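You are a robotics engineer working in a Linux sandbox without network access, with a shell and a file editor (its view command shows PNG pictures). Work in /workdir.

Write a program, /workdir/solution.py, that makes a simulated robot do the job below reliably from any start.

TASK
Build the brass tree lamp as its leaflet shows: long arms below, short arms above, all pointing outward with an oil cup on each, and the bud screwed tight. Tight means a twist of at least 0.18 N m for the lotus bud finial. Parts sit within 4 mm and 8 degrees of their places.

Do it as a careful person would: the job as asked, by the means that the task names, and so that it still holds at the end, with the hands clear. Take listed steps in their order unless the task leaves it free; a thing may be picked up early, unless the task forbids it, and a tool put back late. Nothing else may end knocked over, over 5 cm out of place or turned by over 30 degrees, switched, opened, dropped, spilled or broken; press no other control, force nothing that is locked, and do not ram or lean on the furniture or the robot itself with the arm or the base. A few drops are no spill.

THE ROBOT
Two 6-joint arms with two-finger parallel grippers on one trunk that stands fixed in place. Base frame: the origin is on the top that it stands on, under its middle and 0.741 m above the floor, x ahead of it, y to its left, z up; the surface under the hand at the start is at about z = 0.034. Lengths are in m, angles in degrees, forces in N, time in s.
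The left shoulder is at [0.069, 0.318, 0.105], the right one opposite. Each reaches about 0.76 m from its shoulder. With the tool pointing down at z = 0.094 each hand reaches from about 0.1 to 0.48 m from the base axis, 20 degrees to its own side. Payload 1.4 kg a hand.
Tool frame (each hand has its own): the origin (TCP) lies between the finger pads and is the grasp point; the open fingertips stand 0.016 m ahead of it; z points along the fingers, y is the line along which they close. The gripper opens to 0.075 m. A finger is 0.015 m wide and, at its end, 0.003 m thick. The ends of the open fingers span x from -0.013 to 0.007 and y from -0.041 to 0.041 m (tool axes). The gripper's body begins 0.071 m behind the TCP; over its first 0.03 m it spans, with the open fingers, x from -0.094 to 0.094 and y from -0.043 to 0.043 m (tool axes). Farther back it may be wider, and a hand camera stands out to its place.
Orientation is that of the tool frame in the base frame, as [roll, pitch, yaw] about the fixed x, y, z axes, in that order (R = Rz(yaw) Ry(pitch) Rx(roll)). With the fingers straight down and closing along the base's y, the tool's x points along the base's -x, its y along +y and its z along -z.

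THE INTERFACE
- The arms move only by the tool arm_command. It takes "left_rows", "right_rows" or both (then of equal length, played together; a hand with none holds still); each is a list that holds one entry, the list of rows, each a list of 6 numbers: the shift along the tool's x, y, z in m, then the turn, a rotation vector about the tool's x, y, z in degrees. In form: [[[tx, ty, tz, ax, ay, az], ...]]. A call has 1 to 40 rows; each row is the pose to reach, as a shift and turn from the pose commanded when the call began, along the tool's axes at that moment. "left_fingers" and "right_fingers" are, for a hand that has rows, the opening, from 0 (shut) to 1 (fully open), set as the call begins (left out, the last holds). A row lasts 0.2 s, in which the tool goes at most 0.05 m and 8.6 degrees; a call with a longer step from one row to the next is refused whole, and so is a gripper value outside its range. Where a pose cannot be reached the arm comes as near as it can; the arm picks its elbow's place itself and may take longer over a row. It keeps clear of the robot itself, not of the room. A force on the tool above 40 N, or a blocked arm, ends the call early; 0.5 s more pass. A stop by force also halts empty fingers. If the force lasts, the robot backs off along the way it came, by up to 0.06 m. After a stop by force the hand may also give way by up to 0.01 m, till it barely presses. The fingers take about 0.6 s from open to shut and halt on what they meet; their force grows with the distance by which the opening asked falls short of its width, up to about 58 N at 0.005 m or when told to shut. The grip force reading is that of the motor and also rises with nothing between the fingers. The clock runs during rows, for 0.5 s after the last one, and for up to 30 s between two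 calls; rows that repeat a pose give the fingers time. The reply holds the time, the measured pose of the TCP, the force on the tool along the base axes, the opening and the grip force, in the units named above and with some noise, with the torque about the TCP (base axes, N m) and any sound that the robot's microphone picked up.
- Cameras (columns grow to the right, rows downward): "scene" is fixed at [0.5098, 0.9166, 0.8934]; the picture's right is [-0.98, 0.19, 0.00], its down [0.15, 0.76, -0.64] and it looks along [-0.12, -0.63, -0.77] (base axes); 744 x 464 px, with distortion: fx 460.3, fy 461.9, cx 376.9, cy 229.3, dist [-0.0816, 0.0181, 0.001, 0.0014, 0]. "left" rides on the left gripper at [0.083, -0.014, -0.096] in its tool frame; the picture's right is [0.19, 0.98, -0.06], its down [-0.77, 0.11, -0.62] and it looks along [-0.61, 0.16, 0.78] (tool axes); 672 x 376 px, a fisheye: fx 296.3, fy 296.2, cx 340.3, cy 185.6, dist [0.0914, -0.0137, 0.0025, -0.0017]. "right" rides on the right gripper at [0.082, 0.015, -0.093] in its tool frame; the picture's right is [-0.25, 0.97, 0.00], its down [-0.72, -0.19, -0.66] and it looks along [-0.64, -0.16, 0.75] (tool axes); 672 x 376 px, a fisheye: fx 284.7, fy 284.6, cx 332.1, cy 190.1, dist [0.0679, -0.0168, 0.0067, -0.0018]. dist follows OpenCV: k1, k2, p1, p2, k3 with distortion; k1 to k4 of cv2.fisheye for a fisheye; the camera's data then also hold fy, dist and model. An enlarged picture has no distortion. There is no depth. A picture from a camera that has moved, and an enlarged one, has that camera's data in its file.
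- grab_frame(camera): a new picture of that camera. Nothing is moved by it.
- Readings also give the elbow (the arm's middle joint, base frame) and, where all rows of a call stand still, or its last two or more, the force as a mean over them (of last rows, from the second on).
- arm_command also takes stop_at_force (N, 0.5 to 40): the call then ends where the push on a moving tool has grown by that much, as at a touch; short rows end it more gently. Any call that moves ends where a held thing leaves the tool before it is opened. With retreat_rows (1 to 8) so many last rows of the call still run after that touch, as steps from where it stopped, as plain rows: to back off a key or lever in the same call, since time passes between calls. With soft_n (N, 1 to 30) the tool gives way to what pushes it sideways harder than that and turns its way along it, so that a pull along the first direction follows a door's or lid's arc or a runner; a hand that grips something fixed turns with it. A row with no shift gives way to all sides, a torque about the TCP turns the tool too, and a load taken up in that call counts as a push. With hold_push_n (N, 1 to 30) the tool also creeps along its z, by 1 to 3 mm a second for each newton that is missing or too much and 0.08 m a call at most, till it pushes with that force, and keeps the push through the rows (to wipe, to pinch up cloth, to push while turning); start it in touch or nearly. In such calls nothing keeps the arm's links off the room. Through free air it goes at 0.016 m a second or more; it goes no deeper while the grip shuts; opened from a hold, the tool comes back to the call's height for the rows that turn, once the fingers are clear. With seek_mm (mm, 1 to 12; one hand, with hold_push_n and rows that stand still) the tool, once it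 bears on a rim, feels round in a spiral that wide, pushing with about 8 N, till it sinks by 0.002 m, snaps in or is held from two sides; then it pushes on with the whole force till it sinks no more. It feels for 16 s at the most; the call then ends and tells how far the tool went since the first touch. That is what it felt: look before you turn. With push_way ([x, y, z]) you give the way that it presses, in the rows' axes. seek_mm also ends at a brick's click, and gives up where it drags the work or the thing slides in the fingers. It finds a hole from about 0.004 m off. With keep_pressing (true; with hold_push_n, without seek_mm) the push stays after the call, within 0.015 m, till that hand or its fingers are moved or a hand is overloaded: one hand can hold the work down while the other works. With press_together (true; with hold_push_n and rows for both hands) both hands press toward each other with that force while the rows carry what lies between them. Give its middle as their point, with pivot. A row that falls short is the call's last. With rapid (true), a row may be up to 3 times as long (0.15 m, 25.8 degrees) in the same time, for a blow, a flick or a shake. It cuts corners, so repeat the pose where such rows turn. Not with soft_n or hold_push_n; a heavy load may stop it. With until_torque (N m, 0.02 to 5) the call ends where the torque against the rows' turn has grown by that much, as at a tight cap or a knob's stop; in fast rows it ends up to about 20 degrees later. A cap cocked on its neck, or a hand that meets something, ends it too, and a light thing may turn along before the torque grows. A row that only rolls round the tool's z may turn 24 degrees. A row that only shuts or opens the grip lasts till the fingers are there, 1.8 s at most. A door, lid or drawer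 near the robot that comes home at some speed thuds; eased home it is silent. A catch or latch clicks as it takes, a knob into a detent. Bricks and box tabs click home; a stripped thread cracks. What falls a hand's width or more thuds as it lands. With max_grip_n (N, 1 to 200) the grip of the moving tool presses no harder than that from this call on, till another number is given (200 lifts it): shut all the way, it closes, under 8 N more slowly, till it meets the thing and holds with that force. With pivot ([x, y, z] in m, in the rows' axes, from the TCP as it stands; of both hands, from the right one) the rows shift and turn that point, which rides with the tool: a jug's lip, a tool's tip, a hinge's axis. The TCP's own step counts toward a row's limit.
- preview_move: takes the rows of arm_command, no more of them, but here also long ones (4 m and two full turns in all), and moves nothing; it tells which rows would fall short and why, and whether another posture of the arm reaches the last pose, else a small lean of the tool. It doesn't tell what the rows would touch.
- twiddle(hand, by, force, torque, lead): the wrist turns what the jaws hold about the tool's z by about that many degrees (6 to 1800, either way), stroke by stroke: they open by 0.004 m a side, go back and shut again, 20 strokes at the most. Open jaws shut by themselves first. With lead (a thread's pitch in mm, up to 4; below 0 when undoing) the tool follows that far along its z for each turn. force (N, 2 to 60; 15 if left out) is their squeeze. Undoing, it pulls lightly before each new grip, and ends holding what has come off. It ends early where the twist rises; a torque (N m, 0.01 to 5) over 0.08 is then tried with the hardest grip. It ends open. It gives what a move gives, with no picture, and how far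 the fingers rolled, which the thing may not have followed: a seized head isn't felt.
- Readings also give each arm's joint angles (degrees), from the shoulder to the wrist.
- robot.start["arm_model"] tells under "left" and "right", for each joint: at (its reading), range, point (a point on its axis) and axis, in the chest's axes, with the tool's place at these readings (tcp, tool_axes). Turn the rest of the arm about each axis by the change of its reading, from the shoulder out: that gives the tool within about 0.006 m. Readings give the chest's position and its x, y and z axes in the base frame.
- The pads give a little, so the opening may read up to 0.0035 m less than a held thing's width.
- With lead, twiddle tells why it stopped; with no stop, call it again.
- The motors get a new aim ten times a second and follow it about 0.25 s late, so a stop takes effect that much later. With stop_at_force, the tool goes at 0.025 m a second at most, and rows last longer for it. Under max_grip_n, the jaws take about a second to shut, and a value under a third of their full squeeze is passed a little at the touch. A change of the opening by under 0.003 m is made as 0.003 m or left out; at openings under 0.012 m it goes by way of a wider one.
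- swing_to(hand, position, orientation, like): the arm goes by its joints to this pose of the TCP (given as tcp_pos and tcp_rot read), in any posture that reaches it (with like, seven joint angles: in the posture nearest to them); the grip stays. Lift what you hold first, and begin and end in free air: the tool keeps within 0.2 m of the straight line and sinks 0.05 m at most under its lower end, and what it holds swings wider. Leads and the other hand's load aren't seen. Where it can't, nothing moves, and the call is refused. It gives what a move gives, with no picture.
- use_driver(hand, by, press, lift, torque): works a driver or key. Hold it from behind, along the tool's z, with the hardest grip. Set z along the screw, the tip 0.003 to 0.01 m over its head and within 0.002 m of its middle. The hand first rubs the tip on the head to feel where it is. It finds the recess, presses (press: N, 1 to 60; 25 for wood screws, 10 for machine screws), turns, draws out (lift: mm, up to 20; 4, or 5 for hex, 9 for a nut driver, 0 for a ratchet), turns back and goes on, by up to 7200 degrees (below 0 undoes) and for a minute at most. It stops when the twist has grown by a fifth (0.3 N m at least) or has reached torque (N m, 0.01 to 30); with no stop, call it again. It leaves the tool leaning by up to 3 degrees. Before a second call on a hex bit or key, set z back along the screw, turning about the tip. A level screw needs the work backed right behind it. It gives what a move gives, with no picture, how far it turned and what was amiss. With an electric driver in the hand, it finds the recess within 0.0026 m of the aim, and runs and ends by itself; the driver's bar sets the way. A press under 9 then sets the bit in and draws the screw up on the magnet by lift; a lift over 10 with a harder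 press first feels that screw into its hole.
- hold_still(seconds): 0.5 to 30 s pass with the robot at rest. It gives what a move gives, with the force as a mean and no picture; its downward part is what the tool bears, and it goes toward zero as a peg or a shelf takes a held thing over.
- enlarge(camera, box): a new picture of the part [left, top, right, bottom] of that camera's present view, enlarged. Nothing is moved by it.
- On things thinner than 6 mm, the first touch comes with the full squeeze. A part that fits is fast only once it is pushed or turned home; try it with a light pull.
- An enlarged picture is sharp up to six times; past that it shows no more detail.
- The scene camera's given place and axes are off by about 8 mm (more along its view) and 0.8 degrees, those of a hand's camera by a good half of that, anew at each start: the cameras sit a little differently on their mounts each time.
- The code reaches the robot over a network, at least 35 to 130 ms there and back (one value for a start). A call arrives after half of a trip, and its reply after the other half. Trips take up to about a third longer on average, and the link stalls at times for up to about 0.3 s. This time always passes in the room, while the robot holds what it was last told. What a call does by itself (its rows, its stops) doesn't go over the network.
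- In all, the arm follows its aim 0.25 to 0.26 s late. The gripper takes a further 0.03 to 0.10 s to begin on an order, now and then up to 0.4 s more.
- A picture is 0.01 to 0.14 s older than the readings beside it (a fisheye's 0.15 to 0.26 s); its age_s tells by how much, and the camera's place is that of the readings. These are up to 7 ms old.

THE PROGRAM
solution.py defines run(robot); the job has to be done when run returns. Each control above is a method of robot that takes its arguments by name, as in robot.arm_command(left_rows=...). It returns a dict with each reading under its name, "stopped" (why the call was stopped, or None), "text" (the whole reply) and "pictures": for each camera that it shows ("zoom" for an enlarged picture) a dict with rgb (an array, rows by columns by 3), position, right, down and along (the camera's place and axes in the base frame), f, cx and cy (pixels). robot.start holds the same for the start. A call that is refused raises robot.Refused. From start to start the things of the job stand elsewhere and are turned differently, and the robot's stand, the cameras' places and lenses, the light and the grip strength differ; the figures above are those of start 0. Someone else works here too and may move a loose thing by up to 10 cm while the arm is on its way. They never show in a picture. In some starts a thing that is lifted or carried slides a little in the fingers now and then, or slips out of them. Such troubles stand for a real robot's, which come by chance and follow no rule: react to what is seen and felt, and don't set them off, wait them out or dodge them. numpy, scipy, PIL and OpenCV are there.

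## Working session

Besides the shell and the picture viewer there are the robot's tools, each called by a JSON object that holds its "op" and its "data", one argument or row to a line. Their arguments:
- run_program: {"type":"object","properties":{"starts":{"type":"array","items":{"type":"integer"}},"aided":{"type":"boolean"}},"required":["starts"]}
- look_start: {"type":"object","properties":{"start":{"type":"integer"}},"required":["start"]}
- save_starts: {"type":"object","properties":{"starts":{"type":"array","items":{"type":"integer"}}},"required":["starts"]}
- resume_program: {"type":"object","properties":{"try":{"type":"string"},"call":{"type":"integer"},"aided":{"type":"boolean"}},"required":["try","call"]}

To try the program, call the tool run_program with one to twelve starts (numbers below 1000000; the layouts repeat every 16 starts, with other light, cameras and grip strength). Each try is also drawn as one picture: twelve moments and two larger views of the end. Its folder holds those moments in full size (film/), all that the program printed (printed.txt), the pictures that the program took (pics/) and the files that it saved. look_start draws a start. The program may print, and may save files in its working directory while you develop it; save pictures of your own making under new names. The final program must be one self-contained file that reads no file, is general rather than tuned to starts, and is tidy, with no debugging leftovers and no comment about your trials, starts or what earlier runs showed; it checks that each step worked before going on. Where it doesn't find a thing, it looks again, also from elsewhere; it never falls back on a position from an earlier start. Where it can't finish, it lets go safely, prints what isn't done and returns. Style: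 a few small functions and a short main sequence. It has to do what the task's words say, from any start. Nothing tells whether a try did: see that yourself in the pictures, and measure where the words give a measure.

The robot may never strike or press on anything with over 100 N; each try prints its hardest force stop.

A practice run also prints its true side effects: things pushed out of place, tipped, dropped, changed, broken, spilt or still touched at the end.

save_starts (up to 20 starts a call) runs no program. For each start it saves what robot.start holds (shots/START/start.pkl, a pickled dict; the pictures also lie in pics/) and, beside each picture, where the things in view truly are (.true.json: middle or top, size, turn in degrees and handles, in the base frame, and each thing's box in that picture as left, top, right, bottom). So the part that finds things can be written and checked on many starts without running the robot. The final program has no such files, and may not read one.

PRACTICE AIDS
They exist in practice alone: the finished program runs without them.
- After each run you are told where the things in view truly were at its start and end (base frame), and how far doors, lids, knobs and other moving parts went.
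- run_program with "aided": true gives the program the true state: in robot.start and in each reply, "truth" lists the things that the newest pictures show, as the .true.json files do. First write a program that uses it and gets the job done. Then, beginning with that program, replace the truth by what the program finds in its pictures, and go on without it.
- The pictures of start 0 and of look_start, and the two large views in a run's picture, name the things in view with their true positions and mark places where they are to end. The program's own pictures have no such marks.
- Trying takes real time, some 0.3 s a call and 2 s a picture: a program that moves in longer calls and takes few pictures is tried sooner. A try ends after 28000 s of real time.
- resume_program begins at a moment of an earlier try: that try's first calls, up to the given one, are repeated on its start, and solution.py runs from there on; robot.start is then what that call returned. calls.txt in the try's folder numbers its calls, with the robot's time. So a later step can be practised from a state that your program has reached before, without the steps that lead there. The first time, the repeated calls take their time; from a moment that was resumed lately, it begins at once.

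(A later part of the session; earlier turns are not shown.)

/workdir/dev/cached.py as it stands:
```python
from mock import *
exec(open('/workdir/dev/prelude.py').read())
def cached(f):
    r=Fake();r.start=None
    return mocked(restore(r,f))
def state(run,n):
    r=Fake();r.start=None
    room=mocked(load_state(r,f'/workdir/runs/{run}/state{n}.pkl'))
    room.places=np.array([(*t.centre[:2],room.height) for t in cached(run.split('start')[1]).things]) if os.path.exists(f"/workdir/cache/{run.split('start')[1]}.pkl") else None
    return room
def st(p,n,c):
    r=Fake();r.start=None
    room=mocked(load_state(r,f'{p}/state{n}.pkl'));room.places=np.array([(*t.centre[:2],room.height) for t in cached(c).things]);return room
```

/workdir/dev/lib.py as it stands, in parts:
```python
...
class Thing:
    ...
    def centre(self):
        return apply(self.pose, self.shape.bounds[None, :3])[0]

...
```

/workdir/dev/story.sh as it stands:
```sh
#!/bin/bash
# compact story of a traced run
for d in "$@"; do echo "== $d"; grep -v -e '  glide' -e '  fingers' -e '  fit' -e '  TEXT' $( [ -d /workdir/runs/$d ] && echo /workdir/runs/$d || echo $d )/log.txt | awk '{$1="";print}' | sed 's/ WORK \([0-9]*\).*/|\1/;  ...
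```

```bash
cd /workdir; ls runs/039_start40/film; cat runs/039_start40/printed.txt; python3 - <<'E'
import cv2,glob,numpy as np
fs=sorted(glob.glob('runs/039_start40/film/*.png'))
ims=[cv2.imread(f) for f in fs];print([i.shape for i in ims])
cv2.imwrite('view/m.png',np.vstack([np.hstack([ims[0],ims[2]]),np.hstack([ims[4],ims[11]])]))
E
dev/story.sh 039_start40
```

```text
00_0s.png
01_51s.png
02_168s.png
03_263s.png
04_419s.png
05_650s.png
06_994s.png
07_1242s.png
08_1543s.png
09_1902s.png
10_2597s.png
11_2906s.png
Setback: the long arm is not where it should be
Setback: the cup slipped from the fingers
Setback: the cup is not where it should be
Setback: the cup has moved
Setback: the bud slipped from the fingers
The lamp is built, and the bud bore 0.40 N m.
[(400, 640, 3), (400, 640, 3), (400, 640, 3), (400, 640, 3), (400, 640, 3), (400, 640, 3), (400, 640, 3), (400, 640, 3), (400, 640, 3), (400, 640, 3), (400, 640, 3), (400, 640, 3)]
== 039_start40
|1,first_look,shelve LA,drag LA L |2,look_about,shelve bud,pick bud L,put_down L |3,shelve LA,drag LA L |4,look_about,shelve LA,pick LA L,!!LA is not where it should be |5,look_about,shelve LA,drag LA L |6,look_about,pick LX L,insL |7,pick LA L,insL |8,pick LA L,ho,insR |9,pick LA L,ho,ho,!!R arm finds no free way,insL |10,pick LA L,ho,ho,insL |11,pick cup R,insR |12,pick cup L,!!cup slipped from the fingers |13,look_about,pick cup L,insL |14,pick cup L,!!cup is not where it should be |15,look_about,pick cup L,insL |16,pick cup R,insR |17,pick spacer L,insL |18,shelve SX,drag SX R |19,look_about,pick SX L,insL |20,pick SA L,ho,ho,insL |21,pick SA R,ho,insL |22,pick SA L,ho,insR |23,pick SA R,ho,ho,ho,insL |24,pick cup L,insL |25,pick cup R,insR |26,pick cup L,insL |27,pick cup L,!!cup has moved |28,pick cup L,ho,insR |29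,pick bud L,ho,!!bud slipped from the fingers |30,look_about,pick bud L,ho,insR |31,screw_down |32,review_lamp,look_about,inspect LA,
```

View /workdir/view/m.png

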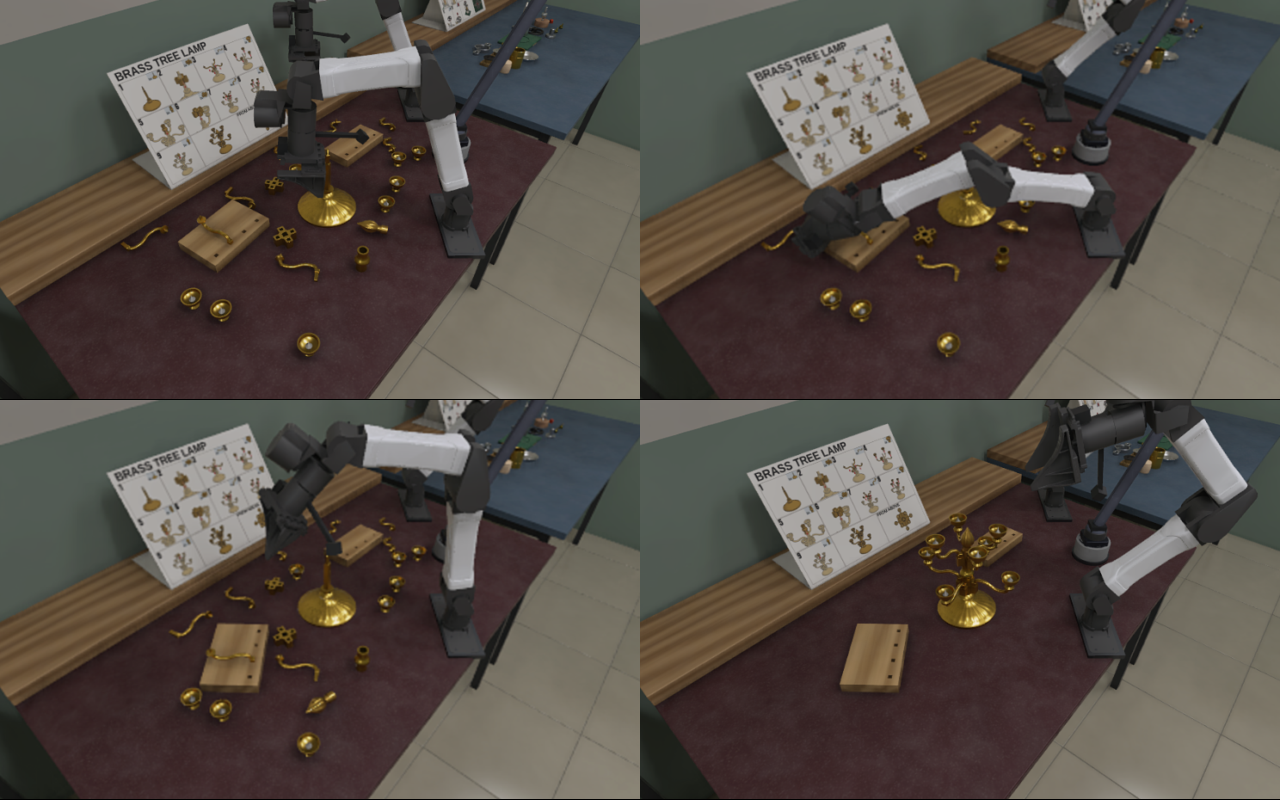

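```bash
cd /workdir; sed -n '/WORK 3 /,/WORK 6 /p' runs/039_start40/log.txt | cut -c1-150; cd dev; python3 - <<'E'
from cached import *
for n in range(2,9):
    r=state('039_start40',n)
    print(n,[(t.centre*1e3).round().tolist() for t in r.things if 'long' in t.kind])
E
```

```text
 437 WORK 3 t 249.5 cpu 81
 437 shelve long arm
 442 drag long arm left
 446     fingers left 0.0 -> 0.0 38.0 F [-0.1  0.1 -0.4]
 452   fit6 long arm q0.86 [-0.9 -5.4 -0.6] [ 0.1  0.5 -0.8]
 454     glide settle [0.6 0.4 0.2] [ 0.  -0.1  0.1] z26.7 F [-0.4  0.6  0.9] T [-0.01 -0.01 -0.03]
 466     glide drag [ -9.7   0.1 -22. ] [0.1 5.8 0.1] z39.7 F [-0.8 -0.2 -0.1] T [-0.02  0.02  0.  ]
 466 WORK 4 t 282.5 cpu 87
 466 look_about
 500 shelve long arm
 506 pick long arm left
 510     fingers left 20.0 -> 20.2 0.1 F [-1.  -0.6 -1.3]
 514   fit7 long arm q0.05 [-1.7  1.  -0.5] [ 0.1  0.2 -0.6]
 514   fit8 long arm q0.05 [-13.6  -0.8  -2.5] [ 0.2  0.  -0.5]
 514   fit9 long arm q0.04 [1.4 2.4 0.9] [ 2.4  2.9 -4.4]
 514   fit10 long arm q0.10 [-20.  -14.   -0.9] [0.3 0.9 9.6]
 514   fit11 long arm q0.06 [-16.1  13.4  -3.5] [-2.8 -0.2 15.1]
 514   fit12 long arm q0.07 [-19. -15.  -2.] [ 0.2  1.1 29.1]
 514 SETBACK the long arm is not where it should be
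 514 WORK 5 t 325.5 cpu 97
 514 look_about
 547 shelve long arm
 555 drag long arm left
 561     fingers left 0.0 -> 0.0 40.2 F [0.3 0.2 0.5]
 564   fit13 long arm q0.87 [-1.4 -0.4 -1. ] [0.4 0.3 0.1]
 567     glide settle [-0.2 -0.2 -1. ] [-0.1  0.   0. ] z17.4 F [2.5 0.2 0.1] T [0.01 0.   0.02]
 569     glide settle [0.  0.1 0.8] [-0.  -0.2 -0. ] z19.2 F [0.8 0.  0.1] T [ 0.01 -0.02 -0.01]
 571     glide settle [0.1 0.3 2.7] [-0.1 -0.4  0.1] z21.1 F [-1.5 -0.4  0.1] T [ 0.03 -0.04  0.01]
 573     glide settle [-0.3  0.5  3.4] [ 0.1 -0.4  0.1] z21.8 F [-2.1  0.9 -0.2] T [ 0.01 -0.02  0.01]
 586     glide drag [ -8.2   0.1 -25.1] [ 1.   6.  -0.5] z48.1 F [ 1.1 -0.3 -0.9] T [ 0.    0.03 -0.02]
 586 WORK 6 t 397.2 cpu 109
2 [[646.0, 349.0, 22.0], [452.0, 435.0, -1.0], [746.0, 459.0, -1.0], [606.0, 201.0, -0.0]]
3 [[646.0, 349.0, 22.0], [452.0, 435.0, -1.0], [606.0, 201.0, -0.0], [819.0, 342.0, -1.0]]
4 [[646.0, 349.0, 22.0], [452.0, 435.0, -1.0], [606.0, 201.0, -0.0], [724.0, 244.0, -1.0]]
5 [[646.0, 349.0, 22.0], [452.0, 435.0, -1.0], [606.0, 201.0, -0.0], [824.0, 341.0, -0.0]]
6 [[452.0, 435.0, -1.0], [606.0, 201.0, -0.0], [731.0, 287.0, -1.0], [596.0, 427.0, 23.0]]
7 [[452.0, 435.0, -1.0], [606.0, 201.0, -0.0], [596.0, 427.0, 23.0], [715.0, 292.0, -1.0]]
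8 [[452.0, 435.0, -1.0], [606.0, 201.0, -0.0], [441.0, 202.0, 87.0], [715.0, 292.0, -1.0]]
```

```bash
cd /workdir; python3 - <<'E'
import cv2,glob,numpy as np,os
ims=[]
for d in sorted(glob.glob('runs/0[34]*_start*')):
    fs=sorted(glob.glob(d+'/film/*.png'))
    if len(fs)<12 or int(fs[-1].split('_')[-1][:-5])<1500: continue
    a,b=cv2.imread(fs[0]),cv2.imread(fs[-1])
    g=[cv2.cvtColor(i,6) for i in (a,b)]
    im=cv2.resize(np.dstack([g[1],g[1],g[0]])[70:350,110:530],(330,220));im=cv2.convertScaleAbs(im,alpha=1.8);cv2.putText(im,d[5:],(4,14),0,.5,(255,255,255),1);ims.append(im)
while len(ims)%5: ims.append(0*ims[0])
print(len(ims))
cv2.imwrite('view/m.png',np.vstack([np.hstack(ims[i:i+5]) for i in range(0,len(ims),5)]))
E
```

```text
25
```

View /workdir/view/m.png

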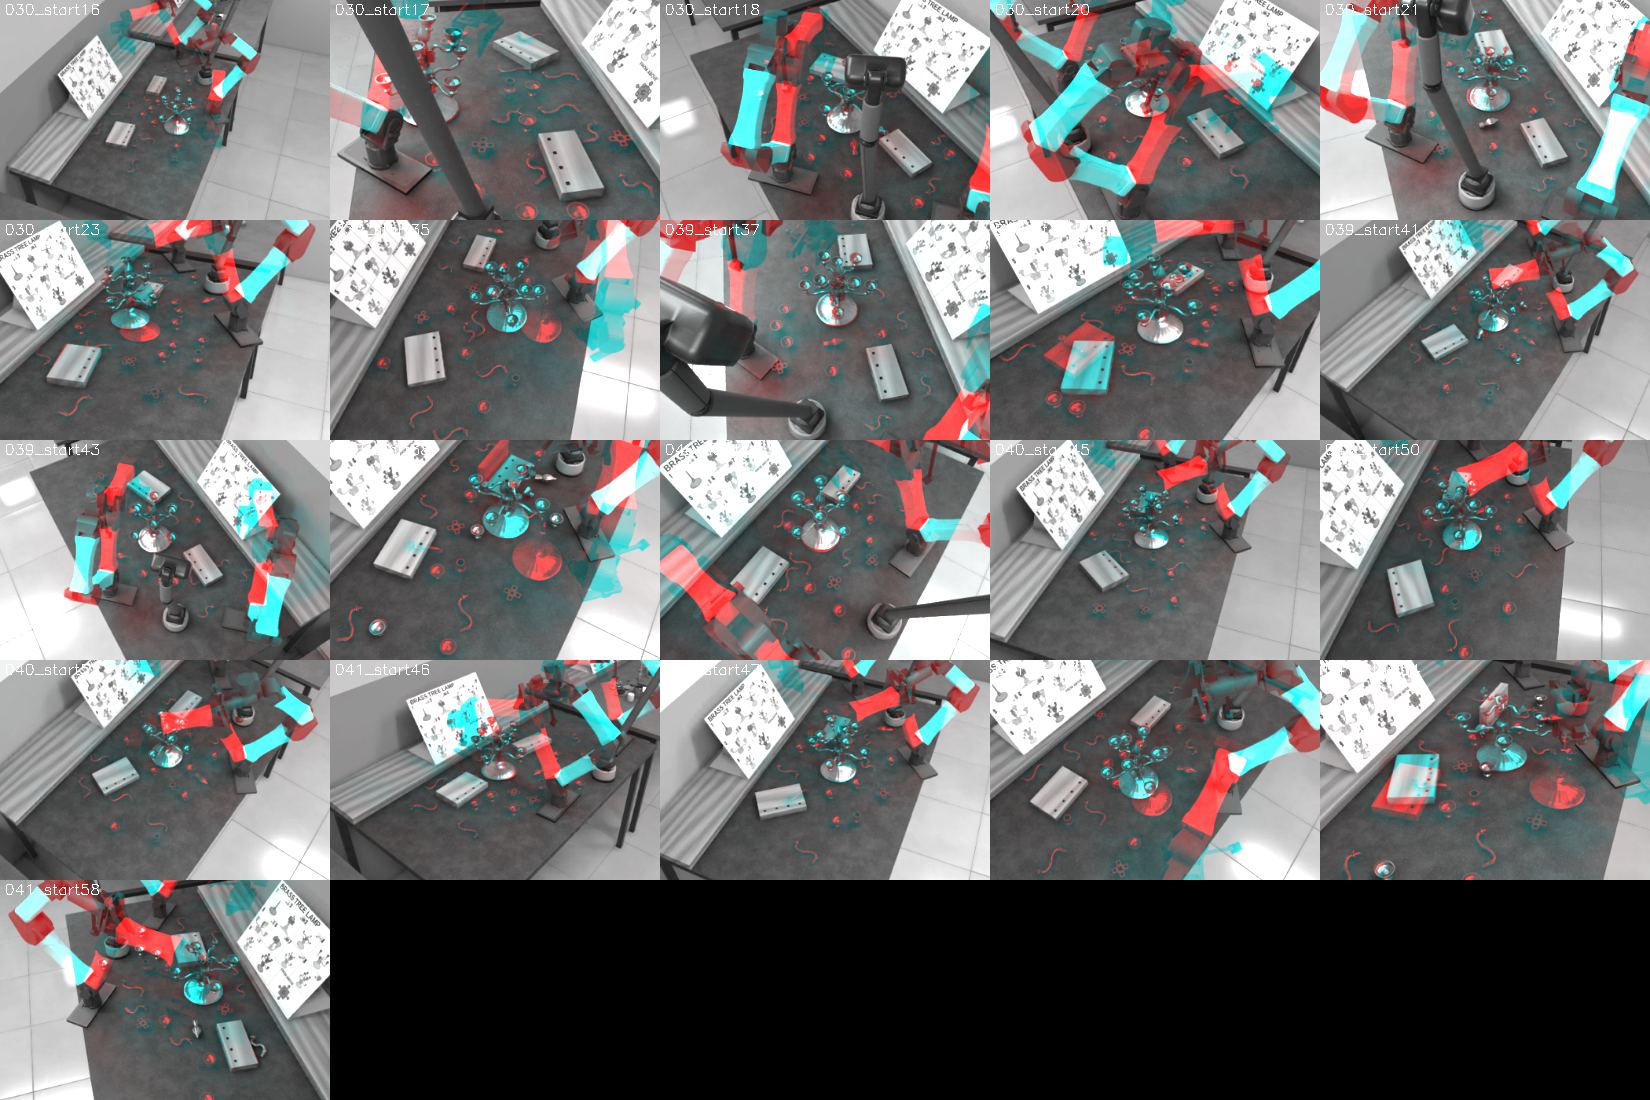

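```bash
cd /workdir; ls runs/041_start54/film | tr '\n' ' '; python3 mont.py 4 400 runs/041_start54/film/*.png; grep -e WORK runs/041_start54/log.txt | awk '{printf "%s:%s ", $3,$5}'; cat src/70_survey.py; sed -n 1,92p src/30_view.py
```

```text
00_0s.png 01_51s.png 02_95s.png 03_189s.png 04_285s.png 05_470s.png 06_657s.png 07_967s.png 08_1131s.png 09_1397s.png 10_1643s.png 11_2001s.png 1:0.0 2:179.9 3:261.9 4:346.3 5:414.8 6:474.3 7:588.9 8:612.1 9:704.1 10:742.8 11:828.8 12:947.3 13:1000.2 14:1151.0 15:1224.1 16:1297.8 17:1361.6 18:1417.5 19:1436.2 20:1544.8 21:1606.9 22:1691.3 23:1758.2 24:1847.5 25:1880.4 26:1890.3 27:1900.8 28:1909.2 29:1919.2 30:1929.4 31:1937.6 32:1946.4 33:1956.1 34:1964.9 35:1973.9 36:1982.9 # ---------------------------------------------------------------- the first look round

def find_shelf(room):
    """The shelf's front is the longest line where the table meets something yellow."""
    height, width = room.robot.start["pictures"]["scene"]["rgb"].shape[:2]
    view = View(None, room.robot.enlarge(camera="scene", box=[0, 0, width, height])["pictures"]["zoom"])
    image = cv2.GaussianBlur(view.rgb.astype(np.float32), (0, 0), 1)
    points = grid(np.arange(0.2, 0.8, 0.005), np.arange(-0.9, 0.9, 0.01), [0])[:, :, 0]
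    lines = []
    for angle in range(-70, 71):
        pixels = view.project(apply(turn(Z, angle), points)).astype(np.float32)
        red, green, blue = cv2.split(cv2.blur(cv2.remap(image, pixels, None, cv2.INTER_LINEAR), (1, 5)))
        step = np.clip((red - blue)[6:] - (red - blue)[:-6], 0, 40) * (red > 1.1 * green)[:-6]
        lines.append((step.sum(1).max(), angle, points[step.sum(1).argmax(), 0, 0]))
    _, angle, room.edge = max(lines)
    room.ahead = turn(Z, angle)[:3, 0]


def refine_shelf(room, views):
    """Place the shelf's front where the hand cameras see the table end."""
    along = np.cross(Z, room.ahead)
    marks = grid(np.arange(-0.07, 0.07, MM), np.arange(-0.8, 0.8, 0.01))
    points = marks @ [room.ahead, along] + room.edge * room.ahead + room.height * Z
    table = sum(v.pixel(np.int8((v.colours == TABLE) & v.filled), v.project(points)) for v in views)
    steps = table[:-4] - table[4:]
    lines = []
    for slope in np.arange(-0.05, 0.05, 0.001):
        sums, bins = np.histogram(marks[2:-2] @ [1, -slope], 100, (-0.05, 0.05), weights=1.0 * steps)
        lines.append((sums.max(), bins[sums.argmax()], slope))
    _, offset, slope = max(lines)
    room.ahead, room.edge = unit(room.ahead - slope * along), (room.edge + offset) / np.hypot(1, slope)


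def table_cells(room):
    cells = grid(np.arange(-0.1, 0.95, 0.04), np.arange(-0.8, 0.8, 0.04), [room.height]).reshape(-1, 3)
    past = cells @ room.ahead - room.edge
    reach = cdist(cells, [hand.stand[:3, 3] for hand in room.hands]).min(1)
    return cells[(past < 0.02) & (past > -0.6) & (reach < 0.82)]


def outlooks(room, hand, cells, seen, count):
    """Unlike postures to look at the table from, chosen for the cells that were seen least."""
    q = RNG.uniform([-100, -55, -65, 0, -70, -112], [100, 65, 60, 84, 70, 112], (60000, 6))
    cameras = hand.tool(q) @ hand.mount
    q = q[(cameras[:, 2, 2] < -0.3) & (np.abs(cameras[:, 2, 3] - 0.34) < 0.07)][:2500]
    q = q[Space(room, hand, room.cruise).gap(q) > 0.02]
    cameras = hand.tool(q) @ hand.mount
    x, y, z = np.moveaxis(apply(inv(cameras), cells), -1, 0)
    distance = np.sqrt(x * x + y * y + z * z)
    cover = (cameras[:, 2, 3:] / distance - 0.5).clip(0, 0.3) / 0.3
    cover *= (y > -0.7 * z) & (y < 0.1 * z) & (np.abs(x) < 1.3 * z)
    goals = []
    for _ in range(count):
        best = (cover @ 0.5**seen * cdist(q, [hand.q, *goals]).min(1).clip(0, 60)).argmax()
        goals.append(q[best])
        seen += cover[best]
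    return goals


def scan(room, hands, cells, count):
    """So many pictures of the cells from each of the hands."""
    seen, views = np.zeros(len(cells)), []
    for hand in hands:
        goals = outlooks(room, hand, cells, seen, count)
        while goals:
            with suppress(Setback):
                travel(room, hand, goals.pop(np.abs(goals - hand.q).sum(1).argmin()))
                views.append(hand.look_round())
        travel(room, hand, PARKED)
    if len(views) < 0.6 * count * len(hands):
        raise Setback("the arms find no way to look at the table")
    return views


def survey(room):
    for hand in room.hands:
        hand.anchor()
        hand.sweep(hand.q + [0, -12, -10, 0, 0, 0])
        hand.sweep([hand.q[0], *PARKED[1:]])
    views = scan(room, room.hands, table_cells(room), 13)
    for hand in room.hands:
        learn_colours(hand, [view for view in views if view.hand is hand])
    return views
# ---------------------------------------------------------------- pictures

OTHER, TABLE, WARM, BRASS = range(4)


def camera_pose(picture):
    T = shift(picture["position"])
    axes = np.c_[picture["right"], picture["down"], picture["along"]]
    T[:3, :3] = Rotation.from_matrix(axes).as_matrix()
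    return T


class View:
    """A picture without distortion, with the true pose of its camera."""

    def __init__(self, hand, picture):
        self.hand, self.rgb = hand, picture["rgb"]
        self.f, self.centre = picture["f"], np.array([picture["cx"], picture["cy"]])
        self.pose = camera_pose(picture)
        if hand:
            self.reading, self.opening = self.pose @ inv(hand.bracket), hand.opening
            self.pose = hand.true_pose(self.reading) @ hand.mount
            self.other_arm = hand.mate.body(hand.mate.q, hand.mate.opening)

    @property
    def eye(self):
        return self.pose[:3, 3]

    @property
    def tool(self):
        return self.pose @ inv(self.hand.mount)

    def project(self, points):
        p = (points - self.eye) @ self.pose[:3, :3]
        return p[..., :2] / np.maximum(p[..., 2:], MM) * self.f + self.centre

    def plan_view(self, image, origin, step, size):
        """The image laid on a level grid: [i, j] shows the point origin + step * (i, j, 0)."""
        K = np.array([[self.f, 0, self.centre[0]], [0, self.f, self.centre[1]], [0, 0, 1]])
        H = K @ inv(self.pose)[:3] @ np.c_[[0, step, 0, 0], [step, 0, 0, 0], [*origin, 1]]
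        flags = cv2.WARP_INVERSE_MAP | cv2.INTER_LINEAR
        flat = cv2.warpPerspective(image, H, (int(size[1]), int(size[0])), flags=flags)
        flat[np.add.outer(H[2, 1] * np.arange(size[0]), H[2, 0] * np.arange(size[1])) < -H[2, 2]] = 0
        return flat

    @cached_property
    def fingers(self):
        """The pixels that the camera's own gripper covers."""
        mask = np.zeros(self.rgb.shape[:2], np.uint8)
        spheres = moved(self.tool, self.hand.gripper(self.opening)[:2 * len(FINGER)])
        rim = unit(grid(*[[-1, 0, 1]] * 3).reshape(-1, 3))
        for finger in np.split(spheres, 2):
            for a in np.arange(0, len(finger), 8):
                some = finger[a:a + 20]
                pixels = self.project(some[:, None, :3] + (some[:, None, 3:] + MM) * rim)
                cv2.fillConvexPoly(mask, cv2.convexHull(pixels.reshape(-1, 2).astype(np.int32)), 1)
        return mask > 0

    def tint(self):
        """Redness + i * yellowness of each pixel, as logarithms of colour ratios."""
        log = np.log(cv2.GaussianBlur(self.rgb.astype(np.float32), (0, 0), 1) + 6)
        return log @ np.array([1, 1j - 1, -1j], np.complex64)

    @cached_property
    def colours(self):
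        """Each pixel's class: OTHER, TABLE, WARM (wood, or brass in shade or glare) or BRASS."""
        tint = self.tint() - self.hand.grey
        turned = tint / self.hand.table_hue
        warm = (turned.imag > 0.13) & (tint.real > -0.02)
        table = (np.abs(turned.imag) < 0.1) & (turned.real > 0.07)
        return np.select([warm & (tint.imag > 0.52), warm, table], [BRASS, WARM, TABLE]).astype(np.uint8)

    def mask_wood(self, corners):
        """Count as table whatever is no yellower than the wooden block that it is seen against."""
        mask = np.zeros(self.colours.shape, np.uint8)
        cv2.fillConvexPoly(mask, cv2.convexHull(self.project(corners).clip(-9999, 9999).astype(np.int32)), 1)
        mask = (cv2.dilate(mask, np.ones((5, 5))) > 0) & (self.colours >= WARM)
        if mask.sum() > 3000:
            yellow = self.tint().imag[mask]
            self.colours[mask] = np.where(yellow > np.median(yellow) + 0.07, BRASS, TABLE)
            vars(self).pop("distance_maps", None)

    def pixel(self, image, pixels):
        """The image's values at the pixels; beyond its border, those of the border."""
        x, y = np.moveaxis(np.clip(pixels + 0.5, 0, np.array(self.rgb.shape[1::-1]) - 1).astype(int), -1, 0)
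        return image[y, x]

    @cached_property
    def filled(self):
        return cv2.erode(np.uint8(self.rgb.any(2)), np.ones((9, 9)), borderValue=0) > 0

    def shows(self, points, things=()):
```

View /workdir/view/m.png

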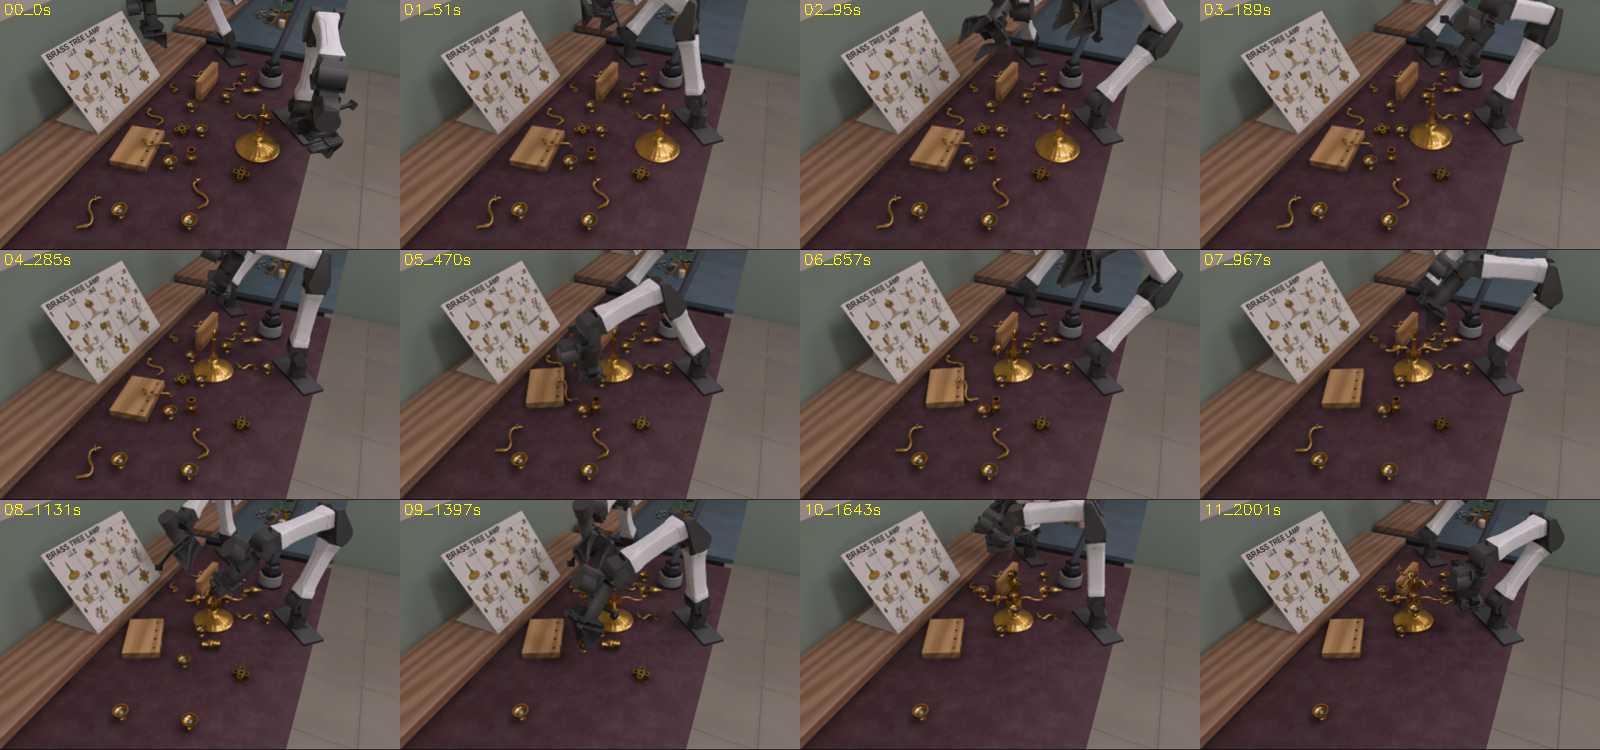

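```bash
cd /workdir; sed -n '/WORK 3 /,/hand_over/p' runs/041_start54/log.txt | cut -c1-140; echo ...; sed -n '/WORK 12 /,/hand_over/p' runs/041_start54/log.txt | cut -c1-140; cd dev; python3 - <<'E'
from cached import *
for n in (3,4,5,6,8,9,10,11,12,13,14,15,16,18,19):
    r=state('041_start54',n)
    print(n,[(t.kind[:6],(t.centre*1e3).round().astype(int).tolist()) for t in r.loose if t.centre[1]>.15 and t.kind in('long arm','cup','spacer')])
E
```

```text
 563 WORK 3 t 261.9 cpu 129 MB 737
 563 review_lamp
 563 look_about
 605   fit5 foot q0.69 [-5.   5.8  0. ] [-0.  0. -0.]
 605   fit6 foot q0.77 [ 0.1 -0.   0. ] [ 0.  -0.  -8.3]
 616 shelve long arm
 624 drag long arm left
 635     fingers left 0.0 -> 0.0 39.0 F [ 0.2  0.1 -0.5]
 639   fit7 long arm q0.87 [-0.3  0.9  0. ] [0.1 0.3 0.2]
 641     glide settle [-1.1 -0.6 -3. ] [-0.   0.3  0.1] z19.9 F [ 2.  -1.  -0.4] T [0.   0.01 0.01]
 642     glide settle [1.  0.7 1.9] [ 0.  -0.4 -0. ] z24.8 F [ 1.2  0.  -0.1] T [ 0.02 -0.02  0.  ]
 644     glide settle [-0.7 -0.7 -1.6] [-0.3  0.4 -0.1] z21.3 F [ 0.1  0.1 -0.4] T [-0.03  0.01 -0.02]
 645     glide settle [ 1.4 -0.5  4.1] [ 0.1 -0.3 -0.1] z27.0 F [-1.1 -0.7  0.6] T [ 0.04 -0.05 -0.01]
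 664     glide drag [ -9.    5.3 -20.7] [-1.   5.4  1.9] z41.6 F [-0.4 -0.1 -0.8] T [ 0.    0.   -0.01]
 664 WORK 4 t 346.3 cpu 151 MB 737
 664 look_about
 701 shelve long arm
 707 drag long arm left
 712     fingers left 0.0 -> 0.0 39.4 F [-0.7  0.2  0.6]
 716   fit8 long arm q0.85 [-0.7  2.  -0.1] [0.2 0.2 0. ]
 718     glide settle [-0.3  0.4 -1.9] [0.1 0.2 0. ] z25.2 F [ 1.8  1.7 -0.7] T [ 0.02 -0.01 -0.01]
 720     glide settle [-0.6 -0.5 -1.6] [-0.1  0.1 -0.1] z25.5 F [3.4 1.2 0. ] T [-0.02  0.04 -0.01]
 722     glide settle [ 1.  -0.1  3.3] [ 0.  -0.5 -0. ] z30.4 F [ 2.2  0.5 -0.6] T [ 0.   -0.01 -0.02]
 724     glide settle [-0.4  1.2  2.7] [ 0.2 -0.2  0.2] z29.8 F [-1.3  0.3 -0.3] T [0.02 0.01 0.02]
 743     glide drag [ -5.9  -3.5 -26.2] [-1.2  5.9 -0.6] z51.1 F [ 0.1 -0.1  0.6] T [-0.01  0.06 -0.02]
 743 WORK 5 t 414.8 cpu 161 MB 737
 743 look_about
 782 pick large cross left
 785     fingers left 29.0 -> 29.0 0.1 F [-0.3 -0.9  1.1]
 789   fit9 large cross q0.96 [-0.7  1.5  0.3] [-0.3 -0.   0.2]
 791     glide settle [0.6 0.7 0.3] [ 0.1 -0.2  0.1] z38.8 F [-1.3 -0.5 -0.2] T [ 0.    0.02 -0.03]
 792     glide settle [-1.  -0.5 -1.2] [ 0.   0.3 -0.1] z37.3 F [ 1.4  0.2 -0.4] T [0.01 0.02 0.01]
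 794     glide settle [-0.2  0.3  0. ] [-0.1  0.1 -0.1] z38.5 F [-0.2  0.3  0.6] T [-0.01  0.01 -0.02]
 796     glide pick [0.6 0.2 0.7] [-0.1 -0.  -0.1] z15.7 F [-1.4  0.6  0.4] T [ 0.02 -0.02  0.02]
 797   fit10 large cross q0.93 [-0.9 -1.4 -0.1] [ 0.1  0.8 -0.3]
 798     fingers left 0.0 -> 16.0 51.4 F [-0.1  1.1  1. ]
 802     glide pick [-0.8  1.4 -2.9] [0.6 0.2 0. ] z82.5 F [-0.7 -0.6 -1.9] T [0.04 0.   0.01]
 804   fit11 large cross q0.88 [-0.6  0.3  0.3] [ 0.1  0.4 -0.3]
 804 hand_over large cross left
...
1381 WORK 12 t 947.3 cpu 246 MB 737
1384 shelve long arm
1396 drag long arm left
1407     fingers left 0.0 -> 0.0 37.6 F [ 1.  -0.5  0.8]
1412   fit56 long arm q0.86 [-0.7 -0.4 -1.2] [0.3 0.3 0.2]
1415     glide settle [-0.7  0.6 -1.4] [-0.1  0.2 -0.1] z14.2 F [ 1.3 -0.1  0.4] T [0.02 0.02 0.02]
1416     glide settle [ 0.1  0.7 -0.5] [-0.  -0.1  0.1] z15.0 F [-1.1 -0.8 -1. ] T [ 0.01 -0.04  0.01]
1418     glide settle [-0.6 -0.4 -1.2] [0.  0.1 0.1] z14.3 F [ 2.3 -0.2 -0.8] T [0.01 0.01 0.06]
1420     glide settle [ 0.5 -0.4  1.1] [ 0.1 -0.2 -0.1] z16.6 F [-0.6  0.3  0.2] T [ 0.03  0.02 -0.02]
1433     TEXT ['the left forearm leant on something, up to 9 N'] [14.9, 39.5, 31.5, -50.7, 18.2, -86.4] [1.3, -42.0, 0.0, 61.8, -1.3, 0.6]
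1436     glide drag [ -4.2  -0.2 -22.3] [-0.2  5.6 -0. ] z46.5 F [ 0.6  0.2 -0.5] T [-0.01 -0.02 -0.03]
1436 WORK 13 t 1000.2 cpu 261 MB 737
1436 look_about
1477 pick long arm left
1481     fingers left 33.0 -> 32.9 0.0 F [-0.1  0.1  0.9]
1485   fit57 long arm q0.88 [ 0.1  0.8 -0.3] [-0.1  0.3  0. ]
1487     glide settle [-0.9  0.  -2.2] [-0.1  0.1 -0.1] z31.2 F [ 1.7 -0.8 -0.8] T [-0.04 -0.01  0.02]
1488     glide settle [2.4 0.7 4.1] [ 0.2 -0.3 -0. ] z37.5 F [-1.2 -0.4 -0.3] T [ 0.   -0.03  0.01]
1490     glide settle [-1.5 -0.5 -1.4] [-0.   0.1 -0. ] z32.0 F [-1.4  0.1 -0.4] T [ 0.   -0.01  0.02]
1491     glide settle [ 0.2 -0.2  0.5] [ 0.  -0.3 -0. ] z33.9 F [0.2 0.8 0.3] T [-0.01  0.02  0.01]
1493     glide pick [-0.2 -0.1  0. ] [ 0.1 -0.2 -0. ] z13.7 F [0.9 0.5 3.7] T [0.07 0.04 0.02]
1494   fit58 long arm q0.87 [ 0.5 -2.8  0.8] [ 0.2  0.2 -0.1]
1495     fingers left 0.0 -> 19.8 51.1 F [-3.7 -1.6  0.5]
1499     glide pick [-1.  -1.  -0.9] [-0.2  0.4  0.1] z84.5 F [0.4 0.1 0.2] T [-0.05  0.    0.01]
1500   fit59 long arm q0.81 [1.  0.3 0.3] [-0.1 -0.8 -0.3]
1500 hand_over long arm left
3 [('cup', [150, 242, 8]), ('cup', [575, 566, 8]), ('cup', [560, 335, 8]), ('spacer', [490, 344, 23]), ('cup', [742, 465, 8]), ('cup', [410, 222, 9]), ('long a', [581, 250, 23]), ('long a', [514, 472, 1]), ('long a', [824, 426, 1])]
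4 [('cup', [150, 242, 8]), ('cup', [575, 566, 8]), ('cup', [560, 335, 8]), ('spacer', [490, 344, 23]), ('cup', [742, 465, 8]), ('cup', [410, 222, 9]), ('long a', [581, 250, 23]), ('long a', [514, 472, 1]), ('long a', [671, 425, 1])]
5 [('cup', [150, 242, 8]), ('cup', [575, 566, 8]), ('cup', [560, 335, 8]), ('spacer', [490, 344, 23]), ('cup', [742, 465, 8]), ('cup', [410, 222, 9]), ('long a', [581, 250, 23]), ('long a', [514, 472, 1]), ('long a', [743, 373, 1])]
6 [('cup', [150, 242, 8]), ('cup', [575, 566, 8]), ('cup', [560, 335, 8]), ('spacer', [490, 344, 23]), ('cup', [742, 465, 8]), ('cup', [410, 222, 9]), ('long a', [581, 250, 23]), ('long a', [514, 472, 1]), ('long a', [758, 360, 1])]
8 [('cup', [150, 242, 8]), ('cup', [575, 566, 8]), ('cup', [560, 335, 8]), ('spacer', [490, 344, 23]), ('cup', [742, 465, 8]), ('cup', [410, 222, 9]), ('long a', [581, 250, 23]), ('long a', [514, 472, 1]), ('long a', [758, 360, 1])]
9 [('cup', [150, 242, 8]), ('cup', [575, 566, 8]), ('cup', [560, 335, 8]), ('spacer', [490, 344, 23]), ('cup', [742, 465, 8]), ('cup', [410, 222, 9]), ('long a', [514, 472, 1]), ('long a', [758, 360, 1]), ('long a', [541, 222, 14])]
10 [('cup', [150, 242, 8]), ('cup', [575, 566, 8]), ('cup', [560, 335, 8]), ('spacer', [490, 344, 23]), ('cup', [742, 465, 8]), ('cup', [410, 222, 9]), ('long a', [514, 472, 1]), ('long a', [758, 360, 1]), ('long a', [544, 226, 14])]
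11 [('cup', [150, 242, 8]), ('cup', [575, 566, 8]), ('cup', [560, 335, 8]), ('spacer', [490, 344, 23]), ('cup', [742, 465, 8]), ('cup', [410, 222, 9]), ('long a', [514, 472, 1]), ('long a', [758, 360, 1])]
12 [('cup', [150, 242, 8]), ('cup', [575, 566, 8]), ('cup', [560, 335, 8]), ('spacer', [490, 344, 23]), ('cup', [742, 465, 8]), ('cup', [410, 222, 9]), ('long a', [758, 360, 1])]
13 [('cup', [150, 242, 8]), ('cup', [575, 566, 8]), ('cup', [560, 335, 8]), ('spacer', [490, 344, 23]), ('cup', [742, 465, 8]), ('cup', [410, 222, 9]), ('long a', [599, 430, 0])]
14 [('cup', [150, 242, 8]), ('cup', [575, 566, 8]), ('cup', [560, 335, 8]), ('spacer', [490, 344, 23]), ('cup', [742, 465, 8]), ('cup', [410, 222, 9])]
15 [('cup', [150, 242, 8]), ('cup', [560, 335, 8]), ('spacer', [490, 344, 23]), ('cup', [742, 465, 8]), ('cup', [410, 222, 9])]
16 [('cup', [560, 335, 8]), ('spacer', [490, 344, 23]), ('cup', [742, 465, 8]), ('cup', [410, 222, 9])]
18 [('spacer', [490, 344, 23]), ('cup', [742, 465, 8]), ('cup', [410, 222, 9])]
19 [('spacer', [490, 344, 23]), ('cup', [742, 465, 8]), ('cup', [410, 222, 9])]
```

```bash
cd /workdir; grep -h TEXT runs/0[34]*/log.txt | sed 's/^ *[0-9]* *TEXT //; s/\] \[.*//; s/[0-9.]\+/N/g' | cut -c1-150 | sort | uniq -c | sort -rn | head -30; grep -B3 "leant" runs/0*/log.txt | cut -c1-200 | tail -40
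```

```text
   2128 ['stops so far: N, the hardest at N N'
    360 ['hardest press of base, trunk or arm so far: N N'
     17 ['stopped in row N (left hand): the torque grew by the amount asked; the commanded pose is now the measured one'
     11 ["right hand out of reach, approached as far as the arm can: row N (row N: the arm would meet the robot's body; short by N m and N degrees)", 'stops s
     11 ["right hand out of reach, approached as far as the arm can: row N (row N: the arm would meet the robot's body; short by N m and N degrees)"
     10 ['right hand out of reach, approached as far as the arm can: row N (row N: the arm would meet the other arm; short by N m and N degrees)'
      8 ["left hand out of reach, approached as far as the arm can: row N (row N: the arm would meet the robot's body; short by N m and N degrees)"
      5 ['stopped in row N (left hand): the held thing left the tool; the commanded pose is now the measured one'
      5 ['left hand out of reach, approached as far as the arm can: row N (row N: joint N at its end (N is at the shoulder); short by N m and N degrees)'
      4 ['the left forearm leant on something, up to N N', 'hardest press of base, trunk or arm so far: N N'
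      3 ['heard: thud'
      2 ['the left forearm leant on something, up to N N'
      2 ['stops so far: N, the hardest at N N', 'stopped in row N (right hand): the force on the tool passed its limit at N N (the readings are from after the
      1 ['the left forearm leant on something, up to N N', 'stops so far: N, the hardest at N N'
      1 ['the left forearm leant on something, up to N N', 'heard: thud', 'hardest press of base, trunk or arm so far: N N'
      1 ['stops so far: N, the hardest at N N', 'stopped in row N (left hand): the torque grew by the amount asked; the commanded pose is now the measured one
      1 ['stops so far: N, the hardest at N N', 'stopped in row N (left hand): the force on the tool passed its limit at N N (the readings are from after the 
      1 ['stopped in row N (right hand): the torque grew by the amount asked; the commanded pose is now the measured one'
      1 ['stopped in row N (right hand): the held thing left the tool; the commanded pose is now the measured one'
      1 ['left hand out of reach, approached as far as the arm can: row N (row N: the arm would meet the other arm; short by N m and N degrees)'
      1 ['heard: thud', 'stops so far: N, the hardest at N N', 'stopped in row N (left hand): the held thing left the tool; the commanded pose is now the meas
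      1 ['heard: thud', 'stopped in row N (left hand): the held thing left the tool; the commanded pose is now the measured one'
      1 ["left hand out of reach, approached as far as the arm can: row N (row N: the arm can't take that pose from this posture; short by N m and N degrees)"
runs/030_start21/log.txt-3259 drag left cup
runs/030_start21/log.txt-3265     fingers left 0.0 -> 0.0 44.3 F [0.  0.3 0.5]
runs/030_start21/log.txt-3269   fit204 cup q0.96 [ 1.4  2.1 -2.9] [ 0.5  1.1 -0.4]
runs/030_start21/log.txt:3281     TEXT ['the left forearm leant on something, up to 30 N'] [1.1, 72.4, -53.9, 9.2, 4.4, 64.7] [1.5, -41.7, -0.5, 62.0, -1.4, 0.1]
runs/030_start21/log.txt-3281     glide settle [0.9 7.9 8.8] [-0.1 -0.7  0.8] z37.1 F [-1.2  2.3  1.6] T [0.03 0.04 0.01]
runs/030_start21/log.txt:3294     TEXT ['the left forearm leant on something, up to 35 N', 'hardest press of base, trunk or arm so far: 35 N'] [0.8, 72.9, -53.9, 9.3, 4.2, 65.0] [1.6, -41.7, -0.5, 62.
runs/030_start21/log.txt-3294     glide settle [0.8 4.4 2.9] [ 0.1 -0.1  0.2] z31.3 F [-3.8  2.1  2. ] T [-0.02 -0.01 -0.01]
runs/030_start21/log.txt:3309     TEXT ['the left forearm leant on something, up to 36 N', 'hardest press of base, trunk or arm so far: 35 N'] [0.0, 73.7, -53.4, 8.7, 4.3, 65.1] [1.6, -41.7, -0.5, 62.
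runs/030_start21/log.txt-3309     glide settle [ 0.3 -4.8 -8.5] [ 0.2  0.6 -0.4] z19.9 F [-1.8  1.1  0.2] T [ 0.03  0.02 -0.03]
runs/030_start21/log.txt:3321     TEXT ['the left forearm leant on something, up to 6 N', 'hardest press of base, trunk or arm so far: 35 N'] [0.0, 73.6, -53.4, 9.0, 4.2, 64.9] [1.5, -41.7, -0.5, 62.0
runs/030_start21/log.txt-3321     glide settle [-0.2 -5.8 -8.9] [-0.   0.8 -0.5] z19.4 F [2.2 0.1 0.1] T [ 0.01  0.01 -0.02]
runs/030_start21/log.txt:3337     TEXT ['the left forearm leant on something, up to 14 N', 'hardest press of base, trunk or arm so far: 35 N'] [0.3, 75.8, -55.7, 10.3, 4.1, 64.8] [1.5, -41.7, -0.5, 62
runs/030_start21/log.txt-3337     glide drag [-0.7 -1.8 -6.1] [-0.1  0.6 -0.2] z5.5 F [ 1.3  0.5 -0.6] T [ 0.02  0.   -0.02]
runs/030_start21/log.txt:3346     TEXT ['the left forearm leant on something, up to 5 N', 'heard: thud', 'hardest press of base, trunk or arm so far: 35 N'] [8.1, 55.0, -22.6, -6.7, -2.9, 69.0] [1.5, 
--
runs/040_start38/log.txt- 668     glide settle [-0.3 -1.  -0.9] [-0.1  0.1 -0.2] z23.0 F [-2.  -0.1  0. ] T [ 0.   -0.05 -0.01]
runs/040_start38/log.txt- 670     TEXT ['stops so far: 1, the hardest at 44 N'] [6.7, 70.9, -38.0, -10.8, 13.6, -93.9] [1.2, -42.0, 0.0, 61.8, -1.4, 0.2]
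runs/040_start38/log.txt- 675     TEXT ['stops so far: 1, the hardest at 44 N'] [7.1, 65.9, -24.2, -22.5, 14.0, -94.2] [1.2, -42.0, 0.0, 61.8, -1.4, 0.2]
runs/040_start38/log.txt: 679     TEXT ['the left forearm leant on something, up to 9 N', 'stops so far: 1, the hardest at 44 N'] [6.5, 57.4, -4.9, -34.2, 14.3, -94.5] [1.2, -42.0, 0.0, 61.8, -1.4, 0.
--
runs/041_start54/log.txt-1416     glide settle [ 0.1  0.7 -0.5] [-0.  -0.1  0.1] z15.0 F [-1.1 -0.8 -1. ] T [ 0.01 -0.04  0.01]
runs/041_start54/log.txt-1418     glide settle [-0.6 -0.4 -1.2] [0.  0.1 0.1] z14.3 F [ 2.3 -0.2 -0.8] T [0.01 0.01 0.06]
runs/041_start54/log.txt-1420     glide settle [ 0.5 -0.4  1.1] [ 0.1 -0.2 -0.1] z16.6 F [-0.6  0.3  0.2] T [ 0.03  0.02 -0.02]
runs/041_start54/log.txt:1433     TEXT ['the left forearm leant on something, up to 9 N'] [14.9, 39.5, 31.5, -50.7, 18.2, -86.4] [1.3, -42.0, 0.0, 61.8, -1.3, 0.6]
```

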